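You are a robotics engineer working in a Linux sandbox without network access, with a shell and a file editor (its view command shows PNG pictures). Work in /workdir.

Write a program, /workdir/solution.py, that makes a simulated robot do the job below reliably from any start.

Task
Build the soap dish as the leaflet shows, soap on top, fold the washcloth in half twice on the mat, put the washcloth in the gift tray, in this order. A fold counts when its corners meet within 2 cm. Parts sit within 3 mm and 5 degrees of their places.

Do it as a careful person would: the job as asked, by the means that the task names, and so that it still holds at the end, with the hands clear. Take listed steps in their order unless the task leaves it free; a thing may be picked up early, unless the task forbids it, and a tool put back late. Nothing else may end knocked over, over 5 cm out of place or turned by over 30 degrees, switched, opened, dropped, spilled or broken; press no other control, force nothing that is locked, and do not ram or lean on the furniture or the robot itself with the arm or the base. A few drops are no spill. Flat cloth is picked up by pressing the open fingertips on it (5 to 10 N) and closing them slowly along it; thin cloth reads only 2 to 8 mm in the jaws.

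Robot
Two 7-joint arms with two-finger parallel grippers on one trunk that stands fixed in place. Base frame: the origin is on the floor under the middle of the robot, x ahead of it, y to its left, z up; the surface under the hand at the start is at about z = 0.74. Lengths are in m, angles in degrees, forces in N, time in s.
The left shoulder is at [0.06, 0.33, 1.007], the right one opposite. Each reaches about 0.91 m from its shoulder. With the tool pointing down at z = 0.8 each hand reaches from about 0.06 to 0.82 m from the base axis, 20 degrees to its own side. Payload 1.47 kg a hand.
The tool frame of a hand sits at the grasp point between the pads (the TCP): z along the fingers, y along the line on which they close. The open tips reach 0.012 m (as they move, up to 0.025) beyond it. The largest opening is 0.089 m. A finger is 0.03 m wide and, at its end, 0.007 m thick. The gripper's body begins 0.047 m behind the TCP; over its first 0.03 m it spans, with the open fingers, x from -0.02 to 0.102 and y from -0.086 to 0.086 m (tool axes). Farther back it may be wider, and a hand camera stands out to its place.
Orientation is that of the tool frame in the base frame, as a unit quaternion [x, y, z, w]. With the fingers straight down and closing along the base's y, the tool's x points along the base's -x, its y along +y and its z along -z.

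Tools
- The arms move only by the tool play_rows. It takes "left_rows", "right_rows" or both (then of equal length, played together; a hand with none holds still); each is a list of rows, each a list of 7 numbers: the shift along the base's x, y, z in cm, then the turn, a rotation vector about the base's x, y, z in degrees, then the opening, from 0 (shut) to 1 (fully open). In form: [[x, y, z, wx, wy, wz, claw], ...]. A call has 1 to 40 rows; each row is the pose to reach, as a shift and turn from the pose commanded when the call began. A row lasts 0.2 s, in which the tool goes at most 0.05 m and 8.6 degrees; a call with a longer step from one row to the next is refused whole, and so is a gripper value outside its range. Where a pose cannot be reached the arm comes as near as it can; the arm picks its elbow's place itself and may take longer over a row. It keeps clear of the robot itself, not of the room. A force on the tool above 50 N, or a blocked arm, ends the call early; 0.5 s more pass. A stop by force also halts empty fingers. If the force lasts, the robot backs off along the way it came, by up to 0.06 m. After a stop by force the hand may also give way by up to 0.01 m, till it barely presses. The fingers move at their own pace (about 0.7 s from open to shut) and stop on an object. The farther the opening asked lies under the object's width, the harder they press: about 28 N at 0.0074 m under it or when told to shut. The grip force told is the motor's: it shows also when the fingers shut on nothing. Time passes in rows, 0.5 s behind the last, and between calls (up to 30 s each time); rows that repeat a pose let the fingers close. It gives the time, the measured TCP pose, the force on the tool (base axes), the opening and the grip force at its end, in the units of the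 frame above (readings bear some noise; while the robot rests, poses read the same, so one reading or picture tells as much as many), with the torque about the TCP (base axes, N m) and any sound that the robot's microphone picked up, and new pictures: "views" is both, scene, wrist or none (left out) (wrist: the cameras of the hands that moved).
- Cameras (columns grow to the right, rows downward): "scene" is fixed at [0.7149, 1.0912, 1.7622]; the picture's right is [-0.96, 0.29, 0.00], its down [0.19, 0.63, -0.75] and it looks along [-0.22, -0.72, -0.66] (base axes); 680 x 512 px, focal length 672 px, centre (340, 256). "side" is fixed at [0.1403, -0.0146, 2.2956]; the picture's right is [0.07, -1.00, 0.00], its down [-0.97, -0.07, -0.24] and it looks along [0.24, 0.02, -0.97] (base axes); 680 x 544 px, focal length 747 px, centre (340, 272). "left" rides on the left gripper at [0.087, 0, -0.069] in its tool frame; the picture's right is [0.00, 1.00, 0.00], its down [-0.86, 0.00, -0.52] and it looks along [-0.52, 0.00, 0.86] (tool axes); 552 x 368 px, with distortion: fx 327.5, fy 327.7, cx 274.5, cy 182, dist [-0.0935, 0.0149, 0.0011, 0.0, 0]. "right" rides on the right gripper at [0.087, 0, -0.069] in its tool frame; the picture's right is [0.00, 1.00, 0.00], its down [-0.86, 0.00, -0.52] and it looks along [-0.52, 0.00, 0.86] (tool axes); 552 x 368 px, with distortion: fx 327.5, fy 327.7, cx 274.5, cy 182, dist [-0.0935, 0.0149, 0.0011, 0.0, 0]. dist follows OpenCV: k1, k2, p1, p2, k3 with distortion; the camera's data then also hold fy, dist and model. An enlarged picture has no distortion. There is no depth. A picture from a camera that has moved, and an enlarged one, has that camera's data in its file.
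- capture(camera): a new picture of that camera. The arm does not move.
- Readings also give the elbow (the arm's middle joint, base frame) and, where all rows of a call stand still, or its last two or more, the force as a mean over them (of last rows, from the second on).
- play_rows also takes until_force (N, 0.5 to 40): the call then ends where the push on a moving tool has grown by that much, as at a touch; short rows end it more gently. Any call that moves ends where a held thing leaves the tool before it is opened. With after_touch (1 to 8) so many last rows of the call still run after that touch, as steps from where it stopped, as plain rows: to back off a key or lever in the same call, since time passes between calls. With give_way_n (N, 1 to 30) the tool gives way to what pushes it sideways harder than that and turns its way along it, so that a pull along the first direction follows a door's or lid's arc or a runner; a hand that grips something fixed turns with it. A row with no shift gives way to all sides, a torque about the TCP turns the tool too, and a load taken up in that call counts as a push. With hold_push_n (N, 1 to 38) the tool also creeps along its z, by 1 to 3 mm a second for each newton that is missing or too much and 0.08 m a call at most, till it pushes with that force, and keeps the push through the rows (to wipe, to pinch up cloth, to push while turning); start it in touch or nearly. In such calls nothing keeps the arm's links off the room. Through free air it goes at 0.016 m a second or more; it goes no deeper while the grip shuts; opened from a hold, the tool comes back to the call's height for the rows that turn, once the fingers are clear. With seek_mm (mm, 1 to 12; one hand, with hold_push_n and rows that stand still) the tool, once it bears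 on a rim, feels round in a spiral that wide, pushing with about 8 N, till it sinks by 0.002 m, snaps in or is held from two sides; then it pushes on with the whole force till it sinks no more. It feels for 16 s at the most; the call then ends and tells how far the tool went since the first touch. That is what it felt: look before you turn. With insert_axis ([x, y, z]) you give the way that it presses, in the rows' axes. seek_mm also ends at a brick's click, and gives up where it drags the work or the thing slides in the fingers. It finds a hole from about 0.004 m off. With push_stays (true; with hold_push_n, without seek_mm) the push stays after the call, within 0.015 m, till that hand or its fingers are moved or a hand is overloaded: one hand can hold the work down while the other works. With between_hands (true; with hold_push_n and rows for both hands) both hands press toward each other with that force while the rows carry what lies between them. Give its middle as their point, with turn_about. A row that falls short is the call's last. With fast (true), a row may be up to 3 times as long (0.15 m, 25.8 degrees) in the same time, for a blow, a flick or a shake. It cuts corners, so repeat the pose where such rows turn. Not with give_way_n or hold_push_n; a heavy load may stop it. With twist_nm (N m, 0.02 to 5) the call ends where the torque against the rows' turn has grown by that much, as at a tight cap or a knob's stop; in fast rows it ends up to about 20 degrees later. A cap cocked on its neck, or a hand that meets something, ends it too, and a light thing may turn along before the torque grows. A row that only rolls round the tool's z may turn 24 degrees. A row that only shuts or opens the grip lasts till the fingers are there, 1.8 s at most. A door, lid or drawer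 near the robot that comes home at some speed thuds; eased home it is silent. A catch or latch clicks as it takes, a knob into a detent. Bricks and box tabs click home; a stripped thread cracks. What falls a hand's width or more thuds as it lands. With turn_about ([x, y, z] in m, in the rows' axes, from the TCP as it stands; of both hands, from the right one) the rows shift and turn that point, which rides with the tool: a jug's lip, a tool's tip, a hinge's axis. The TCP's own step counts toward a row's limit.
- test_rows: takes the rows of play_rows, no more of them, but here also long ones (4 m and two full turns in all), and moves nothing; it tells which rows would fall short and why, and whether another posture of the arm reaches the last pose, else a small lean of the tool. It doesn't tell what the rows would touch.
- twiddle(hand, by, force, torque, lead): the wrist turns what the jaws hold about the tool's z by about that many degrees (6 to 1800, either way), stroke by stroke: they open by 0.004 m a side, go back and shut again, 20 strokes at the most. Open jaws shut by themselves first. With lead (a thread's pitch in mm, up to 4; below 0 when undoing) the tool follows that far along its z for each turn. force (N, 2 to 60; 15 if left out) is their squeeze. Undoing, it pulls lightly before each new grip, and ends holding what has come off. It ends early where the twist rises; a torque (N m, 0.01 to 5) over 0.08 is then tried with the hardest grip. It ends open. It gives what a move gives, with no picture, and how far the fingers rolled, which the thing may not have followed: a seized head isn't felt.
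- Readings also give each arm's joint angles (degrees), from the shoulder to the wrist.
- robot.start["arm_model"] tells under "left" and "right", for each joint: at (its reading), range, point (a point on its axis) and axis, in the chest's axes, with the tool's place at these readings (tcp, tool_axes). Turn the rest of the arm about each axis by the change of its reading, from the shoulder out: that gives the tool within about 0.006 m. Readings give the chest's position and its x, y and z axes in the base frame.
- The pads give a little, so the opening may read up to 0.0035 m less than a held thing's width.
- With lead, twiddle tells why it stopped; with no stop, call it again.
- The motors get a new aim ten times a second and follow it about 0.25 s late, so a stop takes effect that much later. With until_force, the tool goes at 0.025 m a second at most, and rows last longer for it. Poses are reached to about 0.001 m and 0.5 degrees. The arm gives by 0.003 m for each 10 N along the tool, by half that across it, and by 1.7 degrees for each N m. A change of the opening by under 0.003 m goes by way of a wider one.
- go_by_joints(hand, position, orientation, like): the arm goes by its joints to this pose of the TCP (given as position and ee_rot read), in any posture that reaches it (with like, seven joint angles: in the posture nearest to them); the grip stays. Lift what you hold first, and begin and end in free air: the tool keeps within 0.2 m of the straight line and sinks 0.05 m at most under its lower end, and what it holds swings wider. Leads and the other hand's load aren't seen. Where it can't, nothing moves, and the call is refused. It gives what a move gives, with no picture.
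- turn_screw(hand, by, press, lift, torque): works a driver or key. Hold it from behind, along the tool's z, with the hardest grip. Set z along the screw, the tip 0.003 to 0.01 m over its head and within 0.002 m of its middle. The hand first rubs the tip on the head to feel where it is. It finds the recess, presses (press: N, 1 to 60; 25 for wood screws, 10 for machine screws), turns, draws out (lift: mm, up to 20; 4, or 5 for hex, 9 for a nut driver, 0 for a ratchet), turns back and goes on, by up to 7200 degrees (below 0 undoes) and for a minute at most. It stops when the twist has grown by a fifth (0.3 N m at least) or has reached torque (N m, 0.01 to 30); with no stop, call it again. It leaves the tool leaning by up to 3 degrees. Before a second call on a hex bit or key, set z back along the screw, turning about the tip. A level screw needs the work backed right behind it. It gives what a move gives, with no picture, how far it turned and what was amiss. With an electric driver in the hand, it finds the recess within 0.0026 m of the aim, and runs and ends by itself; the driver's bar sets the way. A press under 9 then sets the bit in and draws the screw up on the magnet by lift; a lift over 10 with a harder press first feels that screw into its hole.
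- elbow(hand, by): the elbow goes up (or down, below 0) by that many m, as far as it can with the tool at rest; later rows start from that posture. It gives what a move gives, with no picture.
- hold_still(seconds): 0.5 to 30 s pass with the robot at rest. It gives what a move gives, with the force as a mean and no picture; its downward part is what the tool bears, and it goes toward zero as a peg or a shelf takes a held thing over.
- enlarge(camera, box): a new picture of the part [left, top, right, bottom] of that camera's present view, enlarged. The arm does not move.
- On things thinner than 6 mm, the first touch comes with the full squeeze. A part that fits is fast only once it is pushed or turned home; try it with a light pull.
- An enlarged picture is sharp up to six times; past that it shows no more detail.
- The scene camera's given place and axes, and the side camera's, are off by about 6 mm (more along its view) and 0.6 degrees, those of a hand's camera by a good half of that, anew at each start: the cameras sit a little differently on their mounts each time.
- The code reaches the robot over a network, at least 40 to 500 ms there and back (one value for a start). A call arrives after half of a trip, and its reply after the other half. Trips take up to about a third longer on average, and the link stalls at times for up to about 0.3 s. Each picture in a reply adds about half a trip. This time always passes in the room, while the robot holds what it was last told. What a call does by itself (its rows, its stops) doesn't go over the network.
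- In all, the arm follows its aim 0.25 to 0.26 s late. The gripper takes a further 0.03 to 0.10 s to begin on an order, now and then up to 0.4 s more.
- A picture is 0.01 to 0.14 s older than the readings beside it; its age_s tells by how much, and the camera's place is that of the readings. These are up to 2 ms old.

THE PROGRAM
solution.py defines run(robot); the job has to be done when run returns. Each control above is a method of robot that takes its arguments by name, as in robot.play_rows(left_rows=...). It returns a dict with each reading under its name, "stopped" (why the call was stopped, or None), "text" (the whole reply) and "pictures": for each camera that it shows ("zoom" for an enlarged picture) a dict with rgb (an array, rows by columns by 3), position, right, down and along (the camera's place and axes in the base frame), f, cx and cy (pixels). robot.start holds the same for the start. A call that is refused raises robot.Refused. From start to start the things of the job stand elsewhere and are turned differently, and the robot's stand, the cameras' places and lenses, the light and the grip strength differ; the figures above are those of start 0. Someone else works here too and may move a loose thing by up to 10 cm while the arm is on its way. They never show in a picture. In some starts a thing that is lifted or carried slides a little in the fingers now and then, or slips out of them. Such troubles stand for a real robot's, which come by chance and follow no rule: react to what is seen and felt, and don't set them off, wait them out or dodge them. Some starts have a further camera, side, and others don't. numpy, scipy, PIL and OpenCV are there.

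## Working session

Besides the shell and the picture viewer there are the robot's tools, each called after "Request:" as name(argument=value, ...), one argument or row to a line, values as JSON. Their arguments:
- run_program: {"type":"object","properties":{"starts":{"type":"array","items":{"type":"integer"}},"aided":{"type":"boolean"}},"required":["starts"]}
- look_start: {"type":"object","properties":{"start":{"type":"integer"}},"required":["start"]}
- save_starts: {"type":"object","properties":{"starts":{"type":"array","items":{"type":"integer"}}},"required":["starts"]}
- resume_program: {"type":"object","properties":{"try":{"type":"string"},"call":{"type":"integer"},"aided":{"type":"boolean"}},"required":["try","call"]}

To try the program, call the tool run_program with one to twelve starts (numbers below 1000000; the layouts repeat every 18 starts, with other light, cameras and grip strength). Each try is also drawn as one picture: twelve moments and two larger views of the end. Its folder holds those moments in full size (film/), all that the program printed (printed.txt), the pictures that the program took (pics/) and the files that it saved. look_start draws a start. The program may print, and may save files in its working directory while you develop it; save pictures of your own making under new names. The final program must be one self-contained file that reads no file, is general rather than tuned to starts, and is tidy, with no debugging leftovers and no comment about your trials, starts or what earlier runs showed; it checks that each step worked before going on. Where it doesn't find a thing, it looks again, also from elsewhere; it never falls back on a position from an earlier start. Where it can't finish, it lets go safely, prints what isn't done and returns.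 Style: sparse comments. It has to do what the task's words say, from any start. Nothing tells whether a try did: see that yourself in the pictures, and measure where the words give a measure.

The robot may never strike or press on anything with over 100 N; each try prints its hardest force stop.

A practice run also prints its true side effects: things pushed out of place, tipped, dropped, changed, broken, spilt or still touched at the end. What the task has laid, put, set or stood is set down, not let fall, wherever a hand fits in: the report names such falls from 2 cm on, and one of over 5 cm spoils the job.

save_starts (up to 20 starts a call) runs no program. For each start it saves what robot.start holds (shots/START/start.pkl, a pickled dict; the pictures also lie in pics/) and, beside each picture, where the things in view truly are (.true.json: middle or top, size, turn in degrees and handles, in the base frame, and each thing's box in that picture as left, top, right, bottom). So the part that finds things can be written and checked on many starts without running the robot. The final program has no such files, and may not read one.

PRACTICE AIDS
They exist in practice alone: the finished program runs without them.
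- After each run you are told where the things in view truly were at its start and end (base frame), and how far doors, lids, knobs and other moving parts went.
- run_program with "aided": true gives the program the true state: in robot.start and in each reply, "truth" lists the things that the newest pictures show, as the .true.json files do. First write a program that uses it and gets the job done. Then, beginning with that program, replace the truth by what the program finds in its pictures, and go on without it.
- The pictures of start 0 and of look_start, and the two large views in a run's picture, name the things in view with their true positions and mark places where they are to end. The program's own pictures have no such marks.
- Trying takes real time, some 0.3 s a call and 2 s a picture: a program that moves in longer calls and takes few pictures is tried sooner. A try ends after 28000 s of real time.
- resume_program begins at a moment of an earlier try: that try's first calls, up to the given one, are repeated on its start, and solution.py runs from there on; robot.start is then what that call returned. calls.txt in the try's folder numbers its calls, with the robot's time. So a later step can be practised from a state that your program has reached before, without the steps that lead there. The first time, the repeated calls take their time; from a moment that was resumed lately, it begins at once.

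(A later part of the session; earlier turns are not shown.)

```bash
cd /workdir; cat src/25_fitting* src/30_finding* src/35_outline*
```

```text
# ---------------------------------------------------------------- fitting known shapes

@dataclass
class Spot:
    """The middle of a thing's top face and the heading of its own x."""
    p: np.ndarray
    yaw: float
    score: float = 0.0
    size: tuple = None

    @property
    def frame(self):
        return self.p, Rotation.from_euler("z", self.yaw, degrees=True).as_matrix()

    def point(self, along, across=0.0, up=0.0):
        return self.p + self.frame[1] @ [along, across, up]

    def local(self, xy):
        return (np.asarray(xy)[..., :2] - self.p[:2]) @ self.frame[1][:2, :2]

    def outside(self, xy, size):
        """Signed distance from a rectangle of that size."""
        over = np.abs(self.local(xy)) - np.asarray(size[:2]) / 2
        return np.linalg.norm(np.maximum(over, 0), axis=-1) + np.minimum(over.max(-1), 0)


def rim(corners, z=0.0, spacing=0.002):
    """Rows of point and outward normal along a top face's edges; the face lies to the left of the way round."""
    rows = []
    for a, b in zip(corners, np.roll(corners, -1, 0)):
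        n = max(1, round(dist(a, b) / spacing))
        rows += [[*(a + (b - a) * t), z, *-perp(unit(b - a)), 0] for t in (np.arange(n) + 0.5) / n]
    return np.array(rows)


def rectangle(size, centre=(0, 0)):
    return np.array([[1, 1], [-1, 1], [-1, -1], [1, -1]]) * np.asarray(size[:2]) / 2 + centre


def in_sight(view, shape, spot, boxes):
    """The shape's points that none of the boxes, each a spot and a size, hides."""
    points = spot.p + shape[:, :3] @ spot.frame[1].T
    keep = np.ones(len(shape), bool)
    for box, size in boxes:
        eye, ends = ((q - box.point(0, 0, -size[2] / 2)) @ box.frame[1] for q in (view.origin, points))
        walls = np.array([(side * (np.array(size) / 2 + 0.0012) - eye) / (ends - eye + 1e-9) for side in (-1, 1)])
        keep &= walls.min(0).max(1) > np.minimum(walls.max(0).min(1), 1)
    return shape[keep]


def edge_strength(slope, walled):
    """A wall in sight is darker than the top face; elsewhere any change of colour counts."""
    return np.where(walled, np.maximum(-slope.mean(-1), 0), np.sqrt((slope ** 2).mean(-1)))


def search_edges(view, shape, guess, span, turns, heights=(0,)):
    """The best place for the shape within span of the guess, among these turns and heights."""
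    cell = max(np.linalg.norm(view.origin - guess.p) / view.k[0, 0], span / 25)
    plan = Plan(view, guess.p, np.linalg.norm(shape[:, :2], axis=1).max() + span + 0.02, guess.p[2], cell)
    image = cv2.GaussianBlur(view.sample(view.log, plan.pixels), (0, 0), 0.7)
    slope_y, slope_x = (g * plan.seen[..., None] for g in np.gradient(image, axis=(0, 1)))
    steps = np.arange(-round(span / cell), round(span / cell) + 1)
    shifts = np.stack(np.meshgrid(steps, steps), -1).reshape(-1, 2)
    directions = [heading(guess.yaw + 15 * k) for k in range(24)]
    maps = np.zeros((2, 24, *plan.seen.shape), np.float32)
    best, drawn = replace(guess, score=-1), set()
    for turn, height in itertools.product(turns, heights):
        origin, axes = Spot(guess.p + UP * height, guess.yaw + turn).frame
        points, normals = origin + shape[:, :3] @ axes.T, shape[:, 3:] @ axes.T
        rays = points - view.origin
        walled = ((normals * rays).sum(1) < -0.02).astype(int)
        facing = (normals[:, :2] @ np.transpose(directions)).argmax(1)
        for w, k in set(zip(walled, facing)) - drawn:
            maps[w, k] = np.tanh(edge_strength(slope_x * directions[k][0] + slope_y * directions[k][1], w) / 0.08)
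            drawn.add((w, k))
        cells = np.rint(plan.cells(view.origin + rays * (plan.z - view.origin[2]) / rays[:, 2:])).astype(int)
        index = np.ravel_multi_index((walled, facing, cells[:, 1], cells[:, 0]), maps.shape, mode="clip")
        scores = maps.take(index + (shifts @ [1, maps.shape[3]])[:, None], mode="clip").mean(1)
        scores /= max(view.sees(points).mean(), 0.4)
        if scores.max() > best.score:
            best = Spot(guess.p + at(shifts[scores.argmax()] * cell, height), guess.yaw + turn, float(scores.max()))
    return best


def edge_score(view, shape, frame):
    origin, axes = frame
    points, normals = origin + shape[:, :3] @ axes.T, shape[:, 3:] @ axes.T
    outer, inner = (view.sample(view.log, view.project(points + d * normals)[None])[0] for d in (0.0007, -0.0007))
    strength = edge_strength(outer - inner, (normals * (points - view.origin)).sum(1) < -0.02)
    return float((np.tanh(strength / 0.2) * view.sees(points)).mean())


def find_edges(view, shape, frame, reach):
    """For the shape's points in sight: the nearest edge in the picture, its normal and its weight."""
    origin, axes = frame
    points, normals = origin + shape[:, :3] @ axes.T, shape[:, 3:] @ axes.T
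    keep = view.sees(points, 6)
    points, normals = points[keep], normals[keep]
    if not keep.any():
        return shape[keep], np.zeros((0, 2)), np.zeros((0, 2)), np.zeros(0)
    pixels = view.project(points)
    along = view.project(points + 0.001 * np.cross(axes[:, 2], normals)) - pixels
    across = along[:, ::-1] * [1, -1] / np.linalg.norm(along, axis=1, keepdims=True)
    across *= np.sign((across * (view.project(points + 0.001 * normals) - pixels)).sum(1, keepdims=True))
    steps = np.arange(-reach, reach + 0.01, 0.25)
    probe = pixels[:, None] + across[:, None] * steps[:, None]
    slope = (view.sample(view.log, probe + 0.7 * across[:, None]) - view.sample(view.log, probe - 0.7 * across[:, None])) / 1.4
    strength = edge_strength(slope, ((normals * (points - view.origin)).sum(1) < -0.02)[:, None])
    peaks = (strength >= ndimage.maximum_filter1d(strength, 3, axis=1)) & (np.abs(steps) < reach - 0.1)
    weights = np.tanh(strength / 0.06) * peaks
    k = (weights * np.exp(-0.5 * (steps / reach) ** 2)).argmax(1)
    return shape[keep], pixels + across * steps[k, None], across, weights[np.arange(len(k)), k]


def fit_edges(views, shape, frame_of, sigma, with_mount=False, reaches=(3, 2, 1.5), firsts=None):
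    """Least squares on frame_of's arguments, which start at 0; gives them and how well the edges bear them out."""
    n = len(sigma)
    sigma = np.r_[sigma, [0.004] * 3 + [0.005] * 3] if with_mount else np.asarray(sigma)

    def errors(x):
        if with_mount:
            for view in views:
                view.remount(x[n:] * sigma[n:])
        origin, axes = frame_of(*(x * sigma)[:n])
        return np.concatenate([((view.project(origin + rows[:, :3] @ axes.T) - pixels) * across).sum(1)
                               for view, (rows, pixels, across, _) in zip(views, found)])

    x = np.zeros(len(sigma))
    for reach in reaches:
        frames = firsts or [frame_of(*(x * sigma)[:n])] * len(views)
        found, firsts = [find_edges(view, shape, frame, reach) for view, frame in zip(views, frames)], None
        weight = np.concatenate([f[3] for f in found])
        for scale in (8, 2, 1, 0.7, 0.7):
            e = errors(x)
            slopes = np.array([(errors(x + d) - e) / 0.01 for d in 0.01 * np.eye(len(x))])
            w = 0.3 * weight / (1 + (e / scale) ** 2)
            x = x - np.linalg.solve((slopes * w) @ slopes.T + np.eye(len(x)), slopes @ (w * e) + x)
        e = errors(x)
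    return x * sigma, float((weight * (np.abs(e) < 1)).sum() / max(len(weight), 0.3 * len(shape)))


def fit_spot(views, shape, guess, height=1e-5, **options):
    def moved(x, y, z, turn):
        return Spot(guess.p + [x, y, z], guess.yaw + turn)

    x, support = fit_edges(views, shape, lambda *x: moved(*x).frame, [0.01, 0.01, height, 5], **options)
    return replace(moved(*x[:4]), score=support), x[4:]


def box_means(image, cell, yaws, size, centre=(0, 0), hole=None):
    """For each yaw, the map's mean under a rectangle laid round each cell."""
    half = int((math.hypot(*size[:2]) / 2 + math.hypot(*centre)) / cell) + 1
    grid = np.stack(np.meshgrid(*[np.arange(-half, half + 1) * cell] * 2), -1)
    means = []
    for yaw in yaws:
        box = Spot(Spot(np.zeros(3), yaw).point(*centre), yaw)
        kernel = ramp(box.outside(grid, size), cell / 2, -cell / 2)
        if hole is not None:
            kernel -= ramp(box.outside(grid, hole), cell / 2, -cell / 2)
        means.append(cv2.filter2D(np.float32(image), -1, kernel / kernel.sum(), borderType=cv2.BORDER_REPLICATE))
    return np.array(means)
# ---------------------------------------------------------------- the things of the job

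TABLE_Z, MAT_Z = 0.740, 0.742
MAT = (0.35, 0.35)
TRAY = (0.334, 0.210, 0.024)
BIG_BAY, DISH_BAY = 0.064, -0.101
DISH = (0.160, 0.100, 0.016)
POCKETS = (-0.065, -0.039, -0.013, 0.013, 0.039, 0.065)
POCKET_DEPTH = 0.0075
SLAT = (0.088, 0.012, 0.017)
TIPPED_SLAT = (0.088, 0.017, 0.012)
SOAP = (0.080, 0.052, 0.026)


def dish_rim():
    side = [(0.073, 0.033)]
    for x in POCKETS[::-1]:
        side += [(x + 0.0067, 0.033), (x + 0.0067, 0.0447), (x - 0.0067, 0.0447), (x - 0.0067, 0.033)]
    side = np.array(side + [(-0.073, 0.033)])
    return np.r_[rim(rectangle(DISH)), rim(np.r_[side, -side][::-1])]


MAT_RIM = rim(rectangle(MAT)[::-1], -0.001, 0.003)
DISH_RIM = dish_rim()
TRAY_RIM = np.concatenate([rim(corners, spacing=0.005) for corners in (
    rectangle(TRAY), rectangle((0.196, 0.2), (BIG_BAY, 0))[::-1], rectangle((0.123, 0.2), (DISH_BAY, 0))[::-1])])
SLAT_RIM, TIPPED_RIM = (rim(rectangle(size), spacing=0.0015) for size in (SLAT, TIPPED_SLAT))
SOAP_RIM = rim(rectangle((0.079, 0.051)), -0.0015)


def grown(size, margin):
    return size[0] + 2 * margin, size[1] + 2 * margin


def mosaic(views, centre, half, z, cell):
    plan, *others = [Plan(view, centre, half, z, cell) for view in views]
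    count = np.maximum(np.sum([p.seen for p in (plan, *others)], 0), 1)
    for name in ("warm", "green", "pale", "dark"):
        setattr(plan, name, sum(getattr(p, name) for p in (plan, *others)) / count)
    plan.seen = np.any([p.seen for p in (plan, *others)], 0)
    return plan


def best_spot(plan, scores, yaws):
    k, row, col = np.unravel_index(scores.argmax(), scores.shape)
    return Spot(at(plan.xy([col, row]), plan.z), float(yaws[k]), float(scores.max()))


def refine(view, shape, guess, span, turn, height=0.001):
    found = search_edges(view, shape, guess, span, np.linspace(-turn, turn, 7))
    return fit_spot([view], shape, found, height)[0]


def best_view(views, shape, spot):
    return max(views, key=lambda view: view.sees(spot.p + shape[:, :3] @ spot.frame[1].T).mean())


def find_mat(views):
    plan = mosaic(views, (0.65, 0), (0.5, 0.8), MAT_Z, 0.005)
    contrast, yaws = plan.dark - plan.pale, np.arange(-42, 45, 3)
    mat = best_spot(plan, box_means(contrast + 0.5 * plan.warm, plan.cell, yaws, MAT)
                    - box_means(contrast, plan.cell, yaws, grown(MAT, 0.03), hole=MAT), yaws)
    if mat.score < 0.9:
        return None
    return fit_spot(views, MAT_RIM, mat, reaches=(7, 4, 2))[0]


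def on_table(mat, xy, margin=0.0):
    """The working area: the table round the mat, short of the leaflet behind it."""
    x, y = np.moveaxis(np.asarray(xy)[..., :2] - mat.p[:2], -1, 0)
    back = np.where(np.abs(y) < 0.33, 0.19, 0.33)
    return (x > -0.21 + margin) & (x < back - margin) & (y < 0.61 - margin) & (y > -0.54 + margin)


def find_tray(views, mat):
    """Its x points from the dish's compartment to the big one."""
    plan = mosaic(views, mat.p, (0.4, 0.7), TABLE_Z + TRAY[2], 0.005)
    warm, yaws = plan.warm * on_table(mat, plan.points, -0.04), np.arange(0, 180, 4)
    tray = best_spot(plan, box_means(2 * warm - plan.seen, plan.cell, yaws, TRAY)
                     - box_means(warm, plan.cell, yaws, grown(TRAY, 0.03), hole=grown(TRAY, 0.008)), yaws)
    if tray.score < 0.6:
        return None
    view = best_view(views, TRAY_RIM, tray)
    ways = [refine(view, TRAY_RIM, replace(tray, yaw=tray.yaw + flip), 0.025, 4) for flip in (0, 180)]
    return max(ways, key=lambda way: way.score + search_edges(view, DISH_RIM, dish_in(way), 0.02, (-4, 0, 4)).score)


def dish_in(tray):
    return Spot(at(tray.point(DISH_BAY), 0.761), tray.yaw + 90)


def find_slats(view, mat, tray, centre, half, cell):
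    """Rough places of the slats outside the tray; the cloth may hide part of one."""
    plan = Plan(view, centre, half, 0.756, cell)
    off_tray = tray.outside(plan.points, TRAY) > 0.008
    wood = plan.warm * off_tray * plan.sample(ramp(view.rgb[..., 0], 90, 130))
    body = wood + 0.35 * plan.green - plan.pale - plan.dark
    yaws = np.arange(0, 180, 5)
    scores = box_means(body, cell, yaws, (0.084, 0.010)) - box_means(
        plan.warm * off_tray, cell, yaws, grown(SLAT, 0.022), hole=grown(SLAT, 0.01))
    scores, turns = scores.max(0) * on_table(mat, plan.points), yaws[scores.argmax(0)]
    slats = []
    while scores.max() > 0.48:
        row, col = np.unravel_index(scores.argmax(), scores.shape)
        slat = Spot(at(plan.xy([col, row]), TABLE_Z + SLAT[2] + 0.001), float(turns[row, col]), float(scores.max()), SLAT)
        off = slat.outside(plan.points, SLAT)
        scores[off < 0.012] = 0
        if wood[off < 0].mean() > 0.25:
            slats.append(slat)
            wood[off < 0.005] = 0
    return slats


def find_stray(view, tray, seated):
    """The likeliest place of a slat that lies loose in the tray: a smooth, light strip with edges all round."""
    plan = Plan(view, tray.p, 0.21, 0.77)
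    image = cv2.GaussianBlur(view.sample(view.log, plan.pixels), (0, 0), 0.6)
    inside = np.float32(plan.seen & (tray.outside(plan.points, TRAY) < 0.012))
    light = ramp(image[..., 1] - np.median(image[..., 1][inside > 0]), -0.45, -0.1) * inside * plan.warm
    yaws, scores = np.arange(0, 180, 3), []
    for yaw in yaws:
        turn = cv2.getRotationMatrix2D((210, 210), float(yaw), 1)
        turned, lit = (cv2.warpAffine(m, turn, (420, 420), borderMode=cv2.BORDER_REPLICATE) for m in (image, light))
        across, along = (np.tanh(np.abs(g).mean(-1) / 0.05) for g in np.gradient(turned, axis=(0, 1)))
        sides = cv2.blur(cv2.dilate(across, np.ones((3, 1))), (76, 1))
        ends = cv2.dilate(cv2.blur(along, (1, 9)), np.ones((1, 9)))
        score = np.max([np.minimum(np.roll(sides, w, 0), np.roll(sides, -w, 0)) for w in (6, 8)], 0)
        score += 0.5 * np.minimum(np.roll(ends, 44, 1), np.roll(ends, -44, 1)) + cv2.blur(lit - across - along, (76, 5)) - 1
        score = cv2.warpAffine(score, turn, (420, 420), flags=cv2.WARP_INVERSE_MAP)
        for slat in seated:
            if abs(wrap(slat.yaw - yaw, 180)) < 13:
                score[slat.outside(plan.points, (0.03, 0.011)) < 0] = 0
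        scores.append(score)
    return replace(best_spot(plan, np.array(scores), yaws), size=SLAT)


def measure_stray(views, stray):
    """Its height and which face is up, from two views."""
    ways = []
    for (shape, size), z in itertools.product(((SLAT_RIM, SLAT), (TIPPED_RIM, TIPPED_SLAT)), np.arange(0.756, 0.79, 0.004)):
        found = [search_edges(view, shape, replace(stray, p=at(stray.p, z)), 0.014, np.arange(-6, 7, 2)) for view in views]
        ways.append((sum(s.score for s in found) - 60 * dist(found[0].p, found[1].p), shape, replace(found[0], size=size)))
    _, shape, spot = max(ways, key=lambda way: way[0])
    return replace(fit_spot(views, shape, spot, 0.003)[0], size=spot.size)


def disc(radius):
    return cv2.getStructuringElement(cv2.MORPH_ELLIPSE, (2 * round(radius) + 1,) * 2)


def find_soap(view, centre, half, z):
    """The soap is marbled: its tint changes in all directions, with no steps in brightness such as slats make."""
    plan = Plan(view, centre, half, z, 0.001)
    yellow, level = (cv2.GaussianBlur(view.sample(image, plan.pixels), (0, 0), 0.8)
                     for image in (view.log[..., 1] - view.log[..., 2], view.log[..., 0]))
    dy, dx = np.gradient(yellow)
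    smooth = ramp(cv2.morphologyEx(level, cv2.MORPH_GRADIENT, disc(2)), 0.22, 0.12) * ndimage.binary_erosion(plan.seen, iterations=3)
    xx, xy, yy = (cv2.GaussianBlur(g * smooth, (0, 0), 3.5) for g in (dx * dx, dx * dy, dy * dy))
    marbling = np.sqrt(np.maximum(xx + yy - np.hypot(xx - yy, 2 * xy), 0) / 2)
    soapy = ramp(marbling, 0.004, 0.011) * (cv2.morphologyEx(plan.warm, cv2.MORPH_CLOSE, disc(28)) > 0.5) * (1 - plan.dark)
    soapy, yaws = cv2.resize(soapy * smooth + smooth - 1, None, fx=0.5, fy=0.5, interpolation=cv2.INTER_AREA), np.arange(0, 180, 6)
    plan.cell *= 2
    soap = best_spot(plan, box_means(soapy, plan.cell, yaws, grown(SOAP, -0.004)) - 0.5 * box_means(
        np.maximum(soapy, 0), plan.cell, yaws, grown(SOAP, 0.014), hole=grown(SOAP, 0.003)), yaws)
    note("soap rough", soap)  # DEV
    if soap.score < 0.35:
        return None
    soap = fit_spot([view], SOAP_RIM, search_edges(view, SOAP_RIM, soap, 0.008, np.arange(-15, 16, 2.5)), 0.001)[0]
    return soap if soap.score > 0.5 else None
# ---------------------------------------------------------------- the cloth's outline

def resampled(line, spacing=0.001):
    closed = np.r_[line, line[:1]]
    length = np.r_[0, np.cumsum(np.linalg.norm(np.diff(closed, axis=0), axis=1))]
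    return np.stack([np.interp(np.arange(0, length[-1], spacing), length, closed[:, i]) for i in range(2)], -1)


def smoothed(line, sigma):
    return ndimage.gaussian_filter1d(line, sigma, axis=0, mode="wrap")


def fit_line(points):
    """Its middle, its direction from first to last, and the points' scatter about it."""
    middle = points.mean(0)
    _, spread, axes = np.linalg.svd(points - middle, full_matrices=False)
    return middle, axes[0] * np.sign(axes[0] @ (points[-1] - points[0])), spread[1] / math.sqrt(len(points))


class Outline:
    """The edge of the cloth in a view, taken to lie at height z: points a millimetre apart, anticlockwise."""

    def __init__(self, view, line, z):
        self.z = z
        self.points = resampled(smoothed(resampled(line), 1.5))
        self._snap(view)
        around = self.points[:, None] + 0.004 * np.array([heading(a) for a in range(0, 360, 60)])
        self.in_view = view.sees(np.insert(around, 2, z, axis=-1)).all(1)
        self.whole = self.in_view.all()
        moments = cv2.moments(np.float32(self.points))
        self.area = moments["m00"]
        self.centre = np.array([moments["m10"], moments["m01"]]) / self.area
        self.corners = self._corners()

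    @staticmethod
    def find(view, centre, half, z, mat):
        plan = Plan(view, centre, half, z)
        mask = np.uint8((plan.green > 0.5) & (plan.points[..., 0] > mat.p[0] - 0.24))
        lines = cv2.findContours(cv2.morphologyEx(mask, cv2.MORPH_OPEN, disc(1)), cv2.RETR_EXTERNAL, cv2.CHAIN_APPROX_NONE)[0]
        line = max(lines, key=cv2.contourArea, default=None)
        if line is None or cv2.contourArea(line) < 600:
            return None
        return Outline(view, plan.xy(line[::int(np.sign(cv2.contourArea(line, True))), 0]), z)

    def _snap(self, view):
        """Moves the points onto the steepest change of colour."""
        line = smoothed(self.points, 2)
        along = np.roll(line, -1, 0) - np.roll(line, 1, 0)
        out = along[:, ::-1] * [1, -1] / np.linalg.norm(along, axis=1, keepdims=True)
        pixel = np.linalg.norm(view.origin - at(line.mean(0), self.z)) / view.k[0, 0]
        steps = np.linspace(-3.5, 3.5, 29) * pixel
        probe = np.insert(self.points[:, None] + out[:, None] * steps[:, None], 2, self.z, axis=-1)
        colours = smoothed(view.sample(np.float32(view.rgb), view.project(probe)), 1.5)
        slope = np.linalg.norm(colours[:, 4:] - colours[:, :-4], axis=-1) ** 4 + 1e-6
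        self.points = resampled(self.points + out * smoothed(slope @ steps[2:-2] / slope.sum(1), 1.5)[:, None])

    def _corners(self):
        """Spots that head outward; the score is high where two straight edges meet sharply at a right angle."""
        n = len(self.points)
        before, after = self.points - np.roll(self.points, 12, 0), np.roll(self.points, -12, 0) - self.points
        bend = np.degrees(np.arctan2(before[:, 0] * after[:, 1] - before[:, 1] * after[:, 0], (before * after).sum(1)))
        corners = []
        for i in np.flatnonzero((bend == ndimage.maximum_filter1d(bend, 25, mode="wrap")) & (bend > 32)):
            if not self.in_view[np.arange(i - 14, i + 15) % n].all():
                continue
            (p, u, rough_p), (q, v, rough_q) = (fit_line(self.points[(i + np.arange(*span)) % n]) for span in ((-22, -3), (4, 23)))
            angle = abs(wrap(bearing(v) - bearing(u)))
            apex = p + u * np.linalg.lstsq(np.c_[u, -v], q - p, rcond=None)[0][0]
            blunt = dist(apex, self.points[i])
            score = (np.interp(angle, [30, 75, 110, 160], [0.1, 1, 1, 0.5]) * np.interp(blunt, [0.002, 0.006], [1, 0.35])
                     * np.interp(rough_p + rough_q, [0.0004, 0.0016], [1, 0.5]))
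            corners.append(Spot(at(apex if blunt < 0.004 else self.points[i], self.z), bearing(u - v), float(score)))
        return corners

    def nearest(self, xy, within):
        near = [c for c in self.corners if dist(c.p, xy) < within]
        return min(near, key=lambda c: dist(c.p, xy) - within * c.score, default=None)

    def between(self, a, b):
        """The points from one corner on to the other."""
        i, j = (np.linalg.norm(self.points - c.p[:2], axis=1).argmin() for c in (a, b))
        return np.roll(self.points, -i, 0)[:(j - i) % len(self.points) + 1]

    def box(self):
        """The smallest rectangle round it; its x lies along the shorter side."""
        centre, size, yaw = cv2.minAreaRect(np.float32(self.points * 1000))
        return Spot(at(np.array(centre) / 1000, self.z), wrap(yaw + 90 * (size[0] > size[1]), 180), size=tuple(sorted(np.array(size) / 1000)))
```

```bash
cd /workdir; cat src/40_workplace* src/55_cloth_grips* src/58_unfold*
```

```text
# ---------------------------------------------------------------- getting about and looking

CRUISE = 0.86
GRIPPER = np.array([[0.115, 0.03, -0.05], [0.115, -0.03, -0.05], [-0.02, 0.09, -0.047], [-0.02, -0.09, -0.047], [0, 0, 0.025]])


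def other(hand):
    return HANDS[hand == "left"]


class Workplace(Arms):
    def __init__(self, robot):
        super().__init__(robot)
        self.mount = {h: np.zeros(6) for h in HANDS}
        self.cast = {}
        self.mat = self.tray = None

    def view(self, hand, reply=None):
        picture = (reply or self.call("capture", camera=hand))["pictures"][hand]
        if hand not in self.cast:
            self.cast[hand] = cast_of(picture["rgb"])
        return View(picture, self.mount[hand], self.cast[hand], self.opening(hand))

    def has_room(self, pose):
        """Whether the hand keeps clear of the leaflet behind the mat and the shelf by the table's right corner."""
        x, y, z = (pose.p + GRIPPER @ pose.axes.T - self.mat.p).T
        leaflet = (x > 0.185 + 0.5 * z) & (np.abs(y) < 0.35) & (z < 0.29)
        return not (leaflet | (x < -0.24) & (y < -0.54)).any()

    def feasible(self, hand, pose):
        return (stretch(hand, pose) < 0.636 and 22 < wrist_turn(hand, pose) < 338
                and SIDE[hand] * pose.p[1] > -0.3 and self.has_room(pose))

    def parking(self, hand):
        aside = max(0.36, 0.42 + SIDE[hand] * self.mat.p[1])
        return Pose(np.array([0.38, SIDE[hand] * aside, 1.0]), 180 + SIDE[hand] * 10, width=MAX_OPEN)

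    def travel(self, goals, **options):
        """Takes empty hands over everything on the table to these poses; an idle hand makes room."""
        for hand in HANDS:
            if hand not in goals and not self.arrived(hand, self.parking(hand), 0.03):
                self.travel_all({hand: self.parking(hand)})
        return self.travel_all(goals, **options)

    def travel_all(self, goals, **options):
        for attempt in range(3):
            paths = {}
            for hand, goal in goals.items():
                self.raise_elbow(hand)
                now = self.aim[hand]
                floor = CRUISE if dist(now.p, goal.p) > 0.03 or abs(wrap(now.yaw - goal.yaw)) > 20 else 0
                paths[hand] = [now.level(max(now.p[2], floor), width=None), goal.level(max(goal.p[2], floor)), goal, goal]
            reply = self.move_all(paths, step=0.07, turn=20, fast=True, **options)
            short = [hand for hand, goal in goals.items() if not self.arrived(hand, goal, 0.03 if goal.p[2] > 0.9 else 0.009)]
            if not short:
                return reply
            note("short", short, reply["stopped"], [(self.pose(h), goals[h], self.last[h + "_joint angles"]) for h in short])  # DEV
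            if reply["stopped"] and "left the tool" not in reply["stopped"]:
                self.move_all({hand: path[:1] for hand, path in paths.items()})
                break
            if attempt:
                for hand in short:
                    self.change_posture(hand, goals[hand])
        raise Failed(f"the {short[0]} arm does not get to {np.round(goals[short[0]].p, 2)}")

    def change_posture(self, hand, goal):
        self.move(hand, self.aim[hand].level(max(self.aim[hand].p[2], 0.93)))
        goal = goal.level(max(goal.p[2], 0.93))
        try:
            self.call("go_by_joints", hand=hand, position=goal.p.tolist(), orientation=goal.rot.as_quat().tolist(),
                      like=[0, 10, 0, 110, 0, 55, SIDE[hand] * (wrist_turn(hand, goal) - 180)])
        except self.robot.Refused:
            return
        self.aim[hand] = self.pose(hand)

    def look_from(self, hand, pose):
        return self.view(hand, self.travel({hand: pose}, views="wrist"))

    def look(self, hand, target, height, aside=(0, 0)):
        """Near the shoulder the hand is turned so that the arm need not fold up, which swings the elbow out."""
        for lift, turn in itertools.product(np.arange(0, 0.3, 0.04), range(0, 121, 30)):
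            pose = viewing_pose(hand, at(target, TABLE_Z), height + lift, 180 + SIDE[hand] * turn, aside)
            if self.has_room(pose) and stretch(hand, pose) > 0.27:
                break
        return self.look_from(hand, replace(pose, width=MAX_OPEN))

    def locate_mat(self):
        views = {h: [] for h in HANDS}
        for x, y, height in ((0.62, 0.22, 0.52), (0.7, 0.3, 0.56), (0.52, 0.3, 0.56)):
            poses = {h: viewing_pose(h, np.array([x, SIDE[h] * (y + 0.04), TABLE_Z]), height) for h in HANDS}
            reply = self.travel({h: replace(pose, width=MAX_OPEN) for h, pose in poses.items()}, views="wrist")
            for hand in HANDS:
                views[hand].append(self.view(hand, reply))
            self.mat = find_mat(views["left"] + views["right"])
            if self.mat:
                return views
        raise Failed("the mat is nowhere to be seen")

    def locate_tray(self, views=()):
        """Finds the tray roughly, then from above its middle."""
        guess = find_tray(views, self.mat) if views else self.tray
        for offset in ((0, -0.3), (0.05, -0.1), (-0.05, -0.38), (0.1, -0.35), (0, 0.1)):
            for _ in range(2):
                target = guess.p if guess else self.mat.point(*offset)
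                guess = find_tray([self.look("right", target, 0.42)], self.mat)
                note("tray", guess)  # DEV
                if not guess:
                    break
                if guess.score > 0.5 and dist(guess.p, target) < 0.07:
                    self.tray = guess
                    return
            guess = None
        raise Failed("the gift tray is nowhere to be seen")

    def round_views(self, hand, spot, z):
        """Pictures with the tool over the spot, a quarter turn apart."""
        poses = [within_reach(hand, Pose(at(spot.p, z), spot.yaw + 90 * k, width=MAX_OPEN)) for k in range(4)]
        poses = sorted((p for p in poses if p and self.feasible(hand, p)), key=lambda p: wrist_turn(hand, p))
        return [self.look_from(hand, pose) for pose in poses]

    def calibrate(self, hand, views, shape, guess, height, span):
        """Finds how the camera sits on its mount, from views of one known shape."""
        singles = [fit_spot([v], shape, search_edges(v, shape, guess, span, np.arange(-6, 7, 1.5), np.linspace(-1, 1, 5) * height),
                            height / 2 + 1e-5)[0] for v in views]
        note("singles", singles)  # DEV
        good = [(v, s) for v, s in zip(views, singles) if s.score > 0.45]
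        if len(good) < 2:
            return None
        views, singles = zip(*good)
        spot, mount = fit_spot(views, shape, replace(singles[0], p=at(singles[0].p, guess.p[2])), height / 8 + 1e-5,
                               with_mount=True, firsts=[s.frame for s in singles], reaches=(1.5, 1.5, 1.5))
        note("calibrated", hand, spot, np.round(mount * 1000, 1))  # DEV
        if spot.score < 0.4:
            return None
        self.mount[hand] = mount
        return spot

    def calibrate_left(self, views):
        for along, across in ((-0.175, 0.175), (0.1, 0.175)):
            views = views + self.round_views("left", Spot(self.mat.point(along, across), self.mat.yaw), 0.88)
            mat = self.calibrate("left", views, MAT_RIM, self.mat, 0, 0.018)
            if mat:
                self.mat = mat
                return
        raise Failed("the left camera does not make out the mat's edges")

    def lower(self, hand, goal, force=6, step=0.004):
        """Goes there slowly; tells whether it touched something on the way."""
        for _ in range(4):
            start, rest = self.pose(hand).p, self.force(hand)
            reply = self.move(hand, goal, step=step, until_force=force)
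            if not reply["stopped"]:
                return False
            if ("force" not in reply["stopped"] or np.linalg.norm(self.force(hand) - rest) > 0.45 * force
                    or np.linalg.norm(self.pose(hand).p - start) < 0.0007):
                break
        return True
# ---------------------------------------------------------------- taking hold of the washcloth

CLOTH = 0.298
PINCH_WIDTH = 0.04
HANG_Z = 1.06


def tip_pose(xy, z, yaw, lean=(0, 0), width=None):
    """The pose that puts the shut fingertips there."""
    pose = Pose(at(xy, z), yaw, tuple(lean), width)
    return pose.shifted(-0.025 * pose.axes[:, 2])


def astride(inner, out, span, slope, yaw, pitch):
    """The pose with one fingertip at inner and the other span farther out, slope degrees higher."""
    y = at(out * math.cos(math.radians(slope)), math.sin(math.radians(slope)))
    x = at(-heading(yaw), 0)
    z = np.cross(x, y) * -np.sign(np.cross(x, y)[2])
    rot = Rotation.from_matrix(np.array([x, np.cross(z, x), z]).T) * Rotation.from_euler("y", -pitch, degrees=True)
    tips = inner + y * span / 2 + UP * 0.011 * abs(math.sin(math.radians(pitch)))
    return replace(Pose.of(tips - rot.apply(UP) * tip_length(span), rot), width=span)


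@dataclass
class Scoop:
    """One finger holds the cloth down at some depth from its edge; the other comes along the ground and turns the edge up.

    Rise is the cloth's pressed thickness. With draw, the inner finger first takes the top layer back by so much.
    """
    edge: np.ndarray
    out: np.ndarray
    yaw: float
    depth: float
    rise: float
    push: float = 0.005
    last_slope: float = 15
    draw: float = 0.0
    pitch: float = 0.0

    def _pose(self, span, slope, undrawn=0.0):
        return astride(self.edge + at(self.out * (undrawn - self.depth), self.rise), self.out, span, slope, self.yaw, self.pitch)

    def _grounded(self, span):
        return -math.degrees(math.asin(self.rise / (span + 0.007)))

    @property
    def skim(self):
        wide = self.depth + 0.01
        drawing = [self._pose(wide, -3, undrawn) for undrawn in np.linspace(self.draw, 0, 6 if self.draw else 0)]
        return drawing + [self._pose(span, self._grounded(span)) for span in np.linspace(wide, self.depth - self.push, 6)]

    @property
    def roll(self):
        span = self.depth - self.push
        return [self._pose(span * max(1 - t, 0), np.interp(t, [0, 0.77], [self._grounded(span), self.last_slope]))
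                for t in np.arange(1, 9) / 7]

    @property
    def extremes(self):
        return [self.skim[0], self.skim[-1], self.roll[-1]]

    @property
    def lookout(self):
        return tip_pose(self.edge[:2] + 0.02 * heading(self.yaw), 0.85, self.yaw, heading(self.yaw) * self.pitch, 0.06)


class ClothHandler(DishBuilder):
    def __init__(self, robot):
        super().__init__(robot)
        self.cloth_at = None

    def look_at_cloth(self, z, height):
        places = [self.mat.point(0, y) for y in (0.3, 0, -0.3, 0.5)]
        target = places.pop(0) if self.cloth_at is None else self.cloth_at
        outline = None
        for _ in range(7):
            hand = "left" if target[1] > -0.15 else "right"
            outline = Outline.find(self.look(hand, target, height), target, 0.4, z, self.mat)
            if outline and outline.whole:
                break
            if outline:
                target, height = outline.centre, min(height + 0.05, 0.56)
            elif places:
                target, height = places.pop(0), 0.5
        if not outline:
            raise Failed("the washcloth is nowhere to be seen")
        self.cloth_at = outline.centre
        note("cloth", round(outline.area / CLOTH ** 2, 3), outline.box(), outline.box().size, outline.corners, cloth_truth())  # DEV
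        return outline

    def corner_near(self, view, corner):
        outline = Outline.find(view, corner.p, 0.09, corner.p[2], self.mat)
        found = outline and outline.nearest(corner.p, 0.025)
        note("corner", corner, found)  # DEV
        if not found:
            raise Failed("the washcloth is not where it was")
        return found

    def has_cloth(self, hand):
        return self.width[hand] < 0.001 < self.opening(hand)

    def draw(self, paths, **options):
        """Moves hands that hold the cloth."""
        reply = self.move_all(paths, **options)
        if not all(map(self.has_cloth, paths)):
            raise Failed("the washcloth slipped out of the fingers")
        if not all(self.arrived(hand, path[-1], 0.025) for hand, path in paths.items()):
            note("draw", reply["stopped"], [(self.pose(h), p[-1], self.last[h + "_joint angles"]) for h, p in paths.items()])  # DEV
            raise Failed("an arm was held up with the washcloth")
        return reply

    def clears_tray(self, pose):
        wide = 0.06 + 0.3 * pose.width
        body = [(x, y, -0.047) for x, y in itertools.product((-0.02, 0.02), np.linspace(-wide, wide, 7))] + [(0.06, 0, -0.047), (0.1, 0, -0.047)]
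        tips = [(x, y * (pose.width / 2 + 0.008), 0.022) for x, y in itertools.product((-0.015, 0.015), (-1, 1))]
        points = pose.p + np.array(body + tips) @ pose.axes.T
        top = np.where(self.dish.outside(points, SOAP) < 0.02, 0.803, np.where(self.tray.outside(points, TRAY) < 0.008, 0.777, 0))
        return (points[:, 2] > top).all()

    def able(self, hand, poses):
        return all(self.feasible(hand, pose) and self.clears_tray(pose) for pose in poses)

    def scoop_at(self, edge, out, yaw, depth, rise, **more):
        """Where the mat's edge would trip the outer finger, that one floats."""
        step = self.mat.outside(edge[:2], MAT) < -0.002 < self.mat.outside(edge[:2] + 0.018 * out, MAT)
        return Scoop(at(edge, self.floor_under(edge[:2])), out, yaw, depth, rise - 0.0015 * step, **more)

    def take_edges(self, scoops, above=0.02):
        tops = {hand: scoop.skim[0].raised(above) for hand, scoop in scoops.items()}
        self.move_all({hand: [top.raised(0.025), top, top] for hand, top in tops.items()}, step=0.025)
        for hand, top in tops.items():
            self.settle(hand, top, 0.0007, 2)
            self.lower(hand, self.aim[hand].raised(-above - 0.01), 5)
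            note("edge touch", (self.aim[hand].p - scoops[hand].skim[0].p) * 1000, self.force(hand))  # DEV
        for parts in ({hand: s.skim for hand, s in scoops.items()}, {hand: s.skim[-1:] + s.roll for hand, s in scoops.items()}):
            self.move_all({hand: [pose.raised(self.aim[hand].p[2] - part[0].p[2]) for pose in part[1:]] for hand, part in parts.items()},
                          turn=8, hold_push_n=6.5)
            note("scoop", [(self.opening(h), self.force(h)) for h in scoops])  # DEV
        if any(self.opening(hand) > 0.012 for hand in scoops):
            self.grip({hand: 0 for hand in scoops})
        if not all(map(self.has_cloth, scoops)):
            raise Failed("the fingers missed the washcloth's edge")

    def pinch_pose(self, hand, point, yaw):
        for turn, pitch in sorted(itertools.product((0, -15, 15, -30, 30), PITCHES), key=lambda q: abs(q[0]) + abs(q[1])):
            pose = grip_pose(Spot(at(point, self.floor_under(point[:2]) + 0.003), 0), yaw + turn, pitch, 0, PINCH_WIDTH)
            if self.feasible(hand, pose) and self.feasible(hand, pose.level(CRUISE)):
                return pose
        return None

    def pinch(self, poses):
        """Presses both fingertips on the cloth and shuts them along it, which takes the top layer alone."""
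        self.move_all({hand: [pose.raised(0.05), pose.raised(0.025)] for hand, pose in poses.items()}, step=0.03)
        for hand, pose in poses.items():
            self.lower(hand, pose.raised(-0.012), 5)
        self.move_all({hand: [replace(self.aim[hand], width=w) for w in np.linspace(PINCH_WIDTH, 0, 6)[1:]] for hand in poses}, hold_push_n=7)
        note("pinched", [(self.pose(h), self.opening(h)) for h in poses])  # DEV
        if not all(map(self.has_cloth, poses)):
            raise Failed("the fingers did not pinch up the washcloth")

    def corner_grip(self, hand, corner, side, layered):
        """How to take that corner with the camera to that side: a scoop, or a pinch where layers lie on each other."""
        if layered:
            return self.pinch_pose(hand, corner.point(-0.032), corner.yaw + 90 * side)
        for turn, pitch in sorted(itertools.product((0, -20, 20), PITCHES), key=lambda q: abs(q[0]) + abs(q[1])):
            scoop = self.scoop_at(corner.p, heading(corner.yaw + turn), corner.yaw + turn + 90 * side, 0.023, 0.004, last_slope=8, pitch=pitch)
            if self.able(hand, scoop.extremes + [scoop.lookout]):
                return scoop
        return None

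    def take_corners(self, corners, sides, layered):
        grips = {hand: self.corner_grip(hand, corner, sides[hand], layered) for hand, corner in corners.items()}
        reply = self.travel({hand: grip.raised(0.1) if layered else grip.lookout for hand, grip in grips.items()}, views="wrist")
        for hand, corner in corners.items():
            grips[hand] = self.corner_grip(hand, self.corner_near(self.view(hand, reply), corner), sides[hand], layered) or grips[hand]
        if layered:
            self.pinch(grips)
        else:
            self.take_edges(grips)

    def leave_corners(self, outs):
        """Lets the corners down and opens the fingers outward over them."""
        for hand in outs:
            self.lower(hand, self.aim[hand].raised(-0.02), 4)
        self.move_all({hand: [self.aim[hand].shifted(at(out * w / 2, 0.001 - w / 25), width=w) for w in (0.015, 0.03, 0.045)]
                       + [self.aim[hand].shifted(at(out * 0.024, 0.06), width=0.045)] for hand, out in outs.items()}, step=0.02)

    def abreast(self, place, along, z, half, turn=90):
        """Both hands' poses with the fingertips half to each side of the place's x axis, the cameras outside."""
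        poses = {}
        for hand in HANDS:
            xy = place.point(along, SIDE[hand] * half)
            yaw = azimuth(hand, xy) + np.clip(place.yaw + 180 + SIDE[hand] * turn - azimuth(hand, xy), 24, 336)
            poses[hand] = within_reach(hand, tip_pose(xy, z, yaw))
        return poses

    def draw_both(self, *stations, **options):
        return self.draw({hand: [station[hand] for station in stations] for hand in HANDS}, **options)
# ---------------------------------------------------------------- opening the washcloth out

class ClothSpreader(ClothHandler):
    def __init__(self, robot):
        super().__init__(robot)
        self.tried = []

    def lane(self):
        """The y at which the open cloth lies nearest to the mat's middle, clear of the tray."""
        grid = np.array(list(itertools.product(np.linspace(-0.22, 0.14, 10), np.linspace(-0.15, 0.15, 7))))
        return next(y for y in np.arange(max(self.mat.p[1], -0.14), 1, 0.01)
                    if self.tray.outside(grid + [self.mat.p[0], y], TRAY).min() > 0.03)

    def promise(self, corner):
        return corner.score - 0.2 * sum(dist(corner.p, p) < 0.02 for p in self.tried)

    def trail(self, hand, goal, way, lead_in):
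        """Draws the held cloth along that way to the goal, by these points and heights, and leaves it there."""
        start = self.aim[hand]
        yaw = min((azimuth(hand, goal) + np.clip((bearing(way) + side - azimuth(hand, goal)) % 360, 30, 330) for side in (90, -90)),
                  key=lambda yaw: abs(wrap(yaw - start.yaw)))
        points = lead_in + [(goal - 0.02 * way, 0.78), (goal, 0.758)]
        yaws = [start.yaw] + [yaw] * (len(points) - 1)
        self.draw({hand: [start.raised(0.04)] + [within_reach(hand, tip_pose(*point, yaw), most=70) for point, yaw in zip(points, yaws)]}, step=0.03)
        out = perp(heading(yaw))
        self.leave_corners({hand: out * np.sign(out @ way)})
        self.cloth_at = goal - 0.15 * way

    def dangle(self, hand):
        """Lets the held cloth hang free and trails it along the table."""
        way, now = np.array([0.0, -SIDE[hand]]), self.aim[hand]
        goal = np.array([min(self.mat.p[0] - 0.08, 0.6), self.lane() - 0.06 if hand == "left" else min(self.lane() + 0.22, 0.25)])
        self.trail(hand, goal, way, [(now.p, max(now.p[2], 1.0)), (goal - 0.36 * way, 1.16), (goal - 0.33 * way, 1.1)])

    def drag_corner(self, outline, layered):
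        """Draws a corner out of the heap, to where both hands reach the cloth."""
        goal = np.array([self.mat.p[0] - 0.08, self.lane() - 0.06])
        ways = [(self.promise(corner) - dist(corner.p, SHOULDER[hand]) + (corner.p[:2] - outline.centre) @ unit(goal - outline.centre)
                 - abs((corner.yaw + 90 * side - azimuth(hand, corner.p)) % 360 - 180) / 2000, hand, corner, side)
                for corner in outline.corners for hand in HANDS for side in (1, -1)]
        for _, hand, corner, side in sorted(ways, key=lambda way: -way[0]):
            if 40 < (corner.yaw + 90 * side - azimuth(hand, corner.p)) % 360 < 320 and self.corner_grip(hand, corner, side, layered):
                break
        else:
            raise Failed("the washcloth is out of reach")
        self.tried.append(corner.p)
        self.take_corners({hand: corner}, {hand: side}, layered)
        if layered or hand == "right" or outline.centre[1] - goal[1] < 0.2:
            self.dangle(hand)
        else:
            middle = np.maximum(corner.point(0.04)[:2], [self.mat.p[0] - 0.15, -1])
            self.trail(hand, goal, unit(goal - middle), [(middle, 0.82)])

    def best_pair(self, outline, layered):
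        """Two corners that seem to share an edge, one for each hand, and the side on which each camera rides."""
        pairs = []
        for left, right in itertools.permutations(outline.corners, 2):
            line = left.p[:2] - right.p[:2]
            side = int(np.sign(perp(line) @ (left.p[:2] - outline.centre)))
            edge = len(outline.between(*(left, right)[::side])) * 0.001
            merit = (self.promise(left) + self.promise(right) - 6 * (edge - np.linalg.norm(line)) - 4 * abs(edge - CLOTH)
                     + 0.2 * side + 0.5 * (unit(line)[1] - 1))
            if merit > 1.3 and 0.19 < np.linalg.norm(line) < CLOTH + 0.025 and line[1] > 0.05:
                pairs.append((merit, {"left": left, "right": right}, {hand: SIDE[hand] * side for hand in HANDS}))
        for merit, corners, sides in sorted(pairs, key=lambda pair: -pair[0]):
            if all(self.corner_grip(hand, corners[hand], sides[hand], layered) for hand in HANDS):
                note("pair", merit, corners, sides)  # DEV
                return corners, sides
        return None

    def spread_out(self, corners, sides, layered):
        """Hangs the cloth from two corners, pulls that edge straight and draws the cloth over the table's near edge."""
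        self.tried += [corner.p for corner in corners.values()]
        self.take_corners(corners, sides, layered)
        edge = Spot(np.array([self.mat.p[0] - 0.22, self.lane(), TABLE_Z]), 0)
        half = dist(*(self.pose(hand).p for hand in HANDS)) / 2 - 0.01
        self.draw_both({hand: self.aim[hand].raised(0.08) for hand in HANDS}, self.abreast(edge, 0.05, HANG_Z, half),
                       *[self.abreast(edge, -0.05, HANG_Z, half)] * 2, step=0.035)
        for _ in range(3):
            wide = self.abreast(edge, -0.05, HANG_Z, CLOTH / 2)
            reply = self.move_all({hand: [wide[hand]] for hand in HANDS}, step=0.002, until_force=2.5)
            half = dist(*(self.pose(hand).p for hand in HANDS)) / 2
            note("taut", half, [self.force(h) for h in HANDS], [self.opening(h) for h in HANDS])  # DEV
            if not reply["stopped"] or self.force("right")[1] - self.force("left")[1] > 2:
                break
        if not all(map(self.has_cloth, HANDS)):
            raise Failed("the washcloth slipped out of the fingers")
        half, end = half - 0.002, CLOTH + 0.035
        self.draw_both(self.abreast(edge, -0.05, 0.86, half), self.abreast(edge, 0.05, 0.81, half),
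                       self.abreast(edge, end - 0.04, 0.785, half, 120), self.abreast(edge, end, 0.758, half, 135), step=0.025)
        self.leave_corners({hand: heading(self.aim[hand].yaw + 90 * SIDE[hand]) for hand in HANDS})
        self.cloth_at, self.tried = edge.point(end - CLOTH / 2), []

    def open_further(self, outline):
        filled = outline.area / np.prod(outline.box().size)
        layered = outline.area < 0.6 * CLOTH ** 2 and filled > 0.85 or self.tray.outside(outline.centre, TRAY) < 0
        pair = self.best_pair(outline, layered)
        if pair:
            self.spread_out(*pair, layered)
        else:
            self.drag_corner(outline, layered)

    def free_hands(self):
        """Lays down what hangs from a hand and takes both hands up, open."""
        holding = [hand for hand in HANDS if self.has_cloth(hand) and self.aim[hand].p[2] > 0.83][:1]
        for hand in HANDS:
            if hand not in holding:
                self.move(hand, *[self.aim[hand].raised(0.003, width=max(self.width[hand], 0.03))] * 2)
                self.move(hand, self.aim[hand].level(max(self.aim[hand].p[2], CRUISE)), step=0.02)
        for hand in holding:
            self.travel_all({other(hand): self.parking(other(hand))})
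            self.dangle(hand)
```

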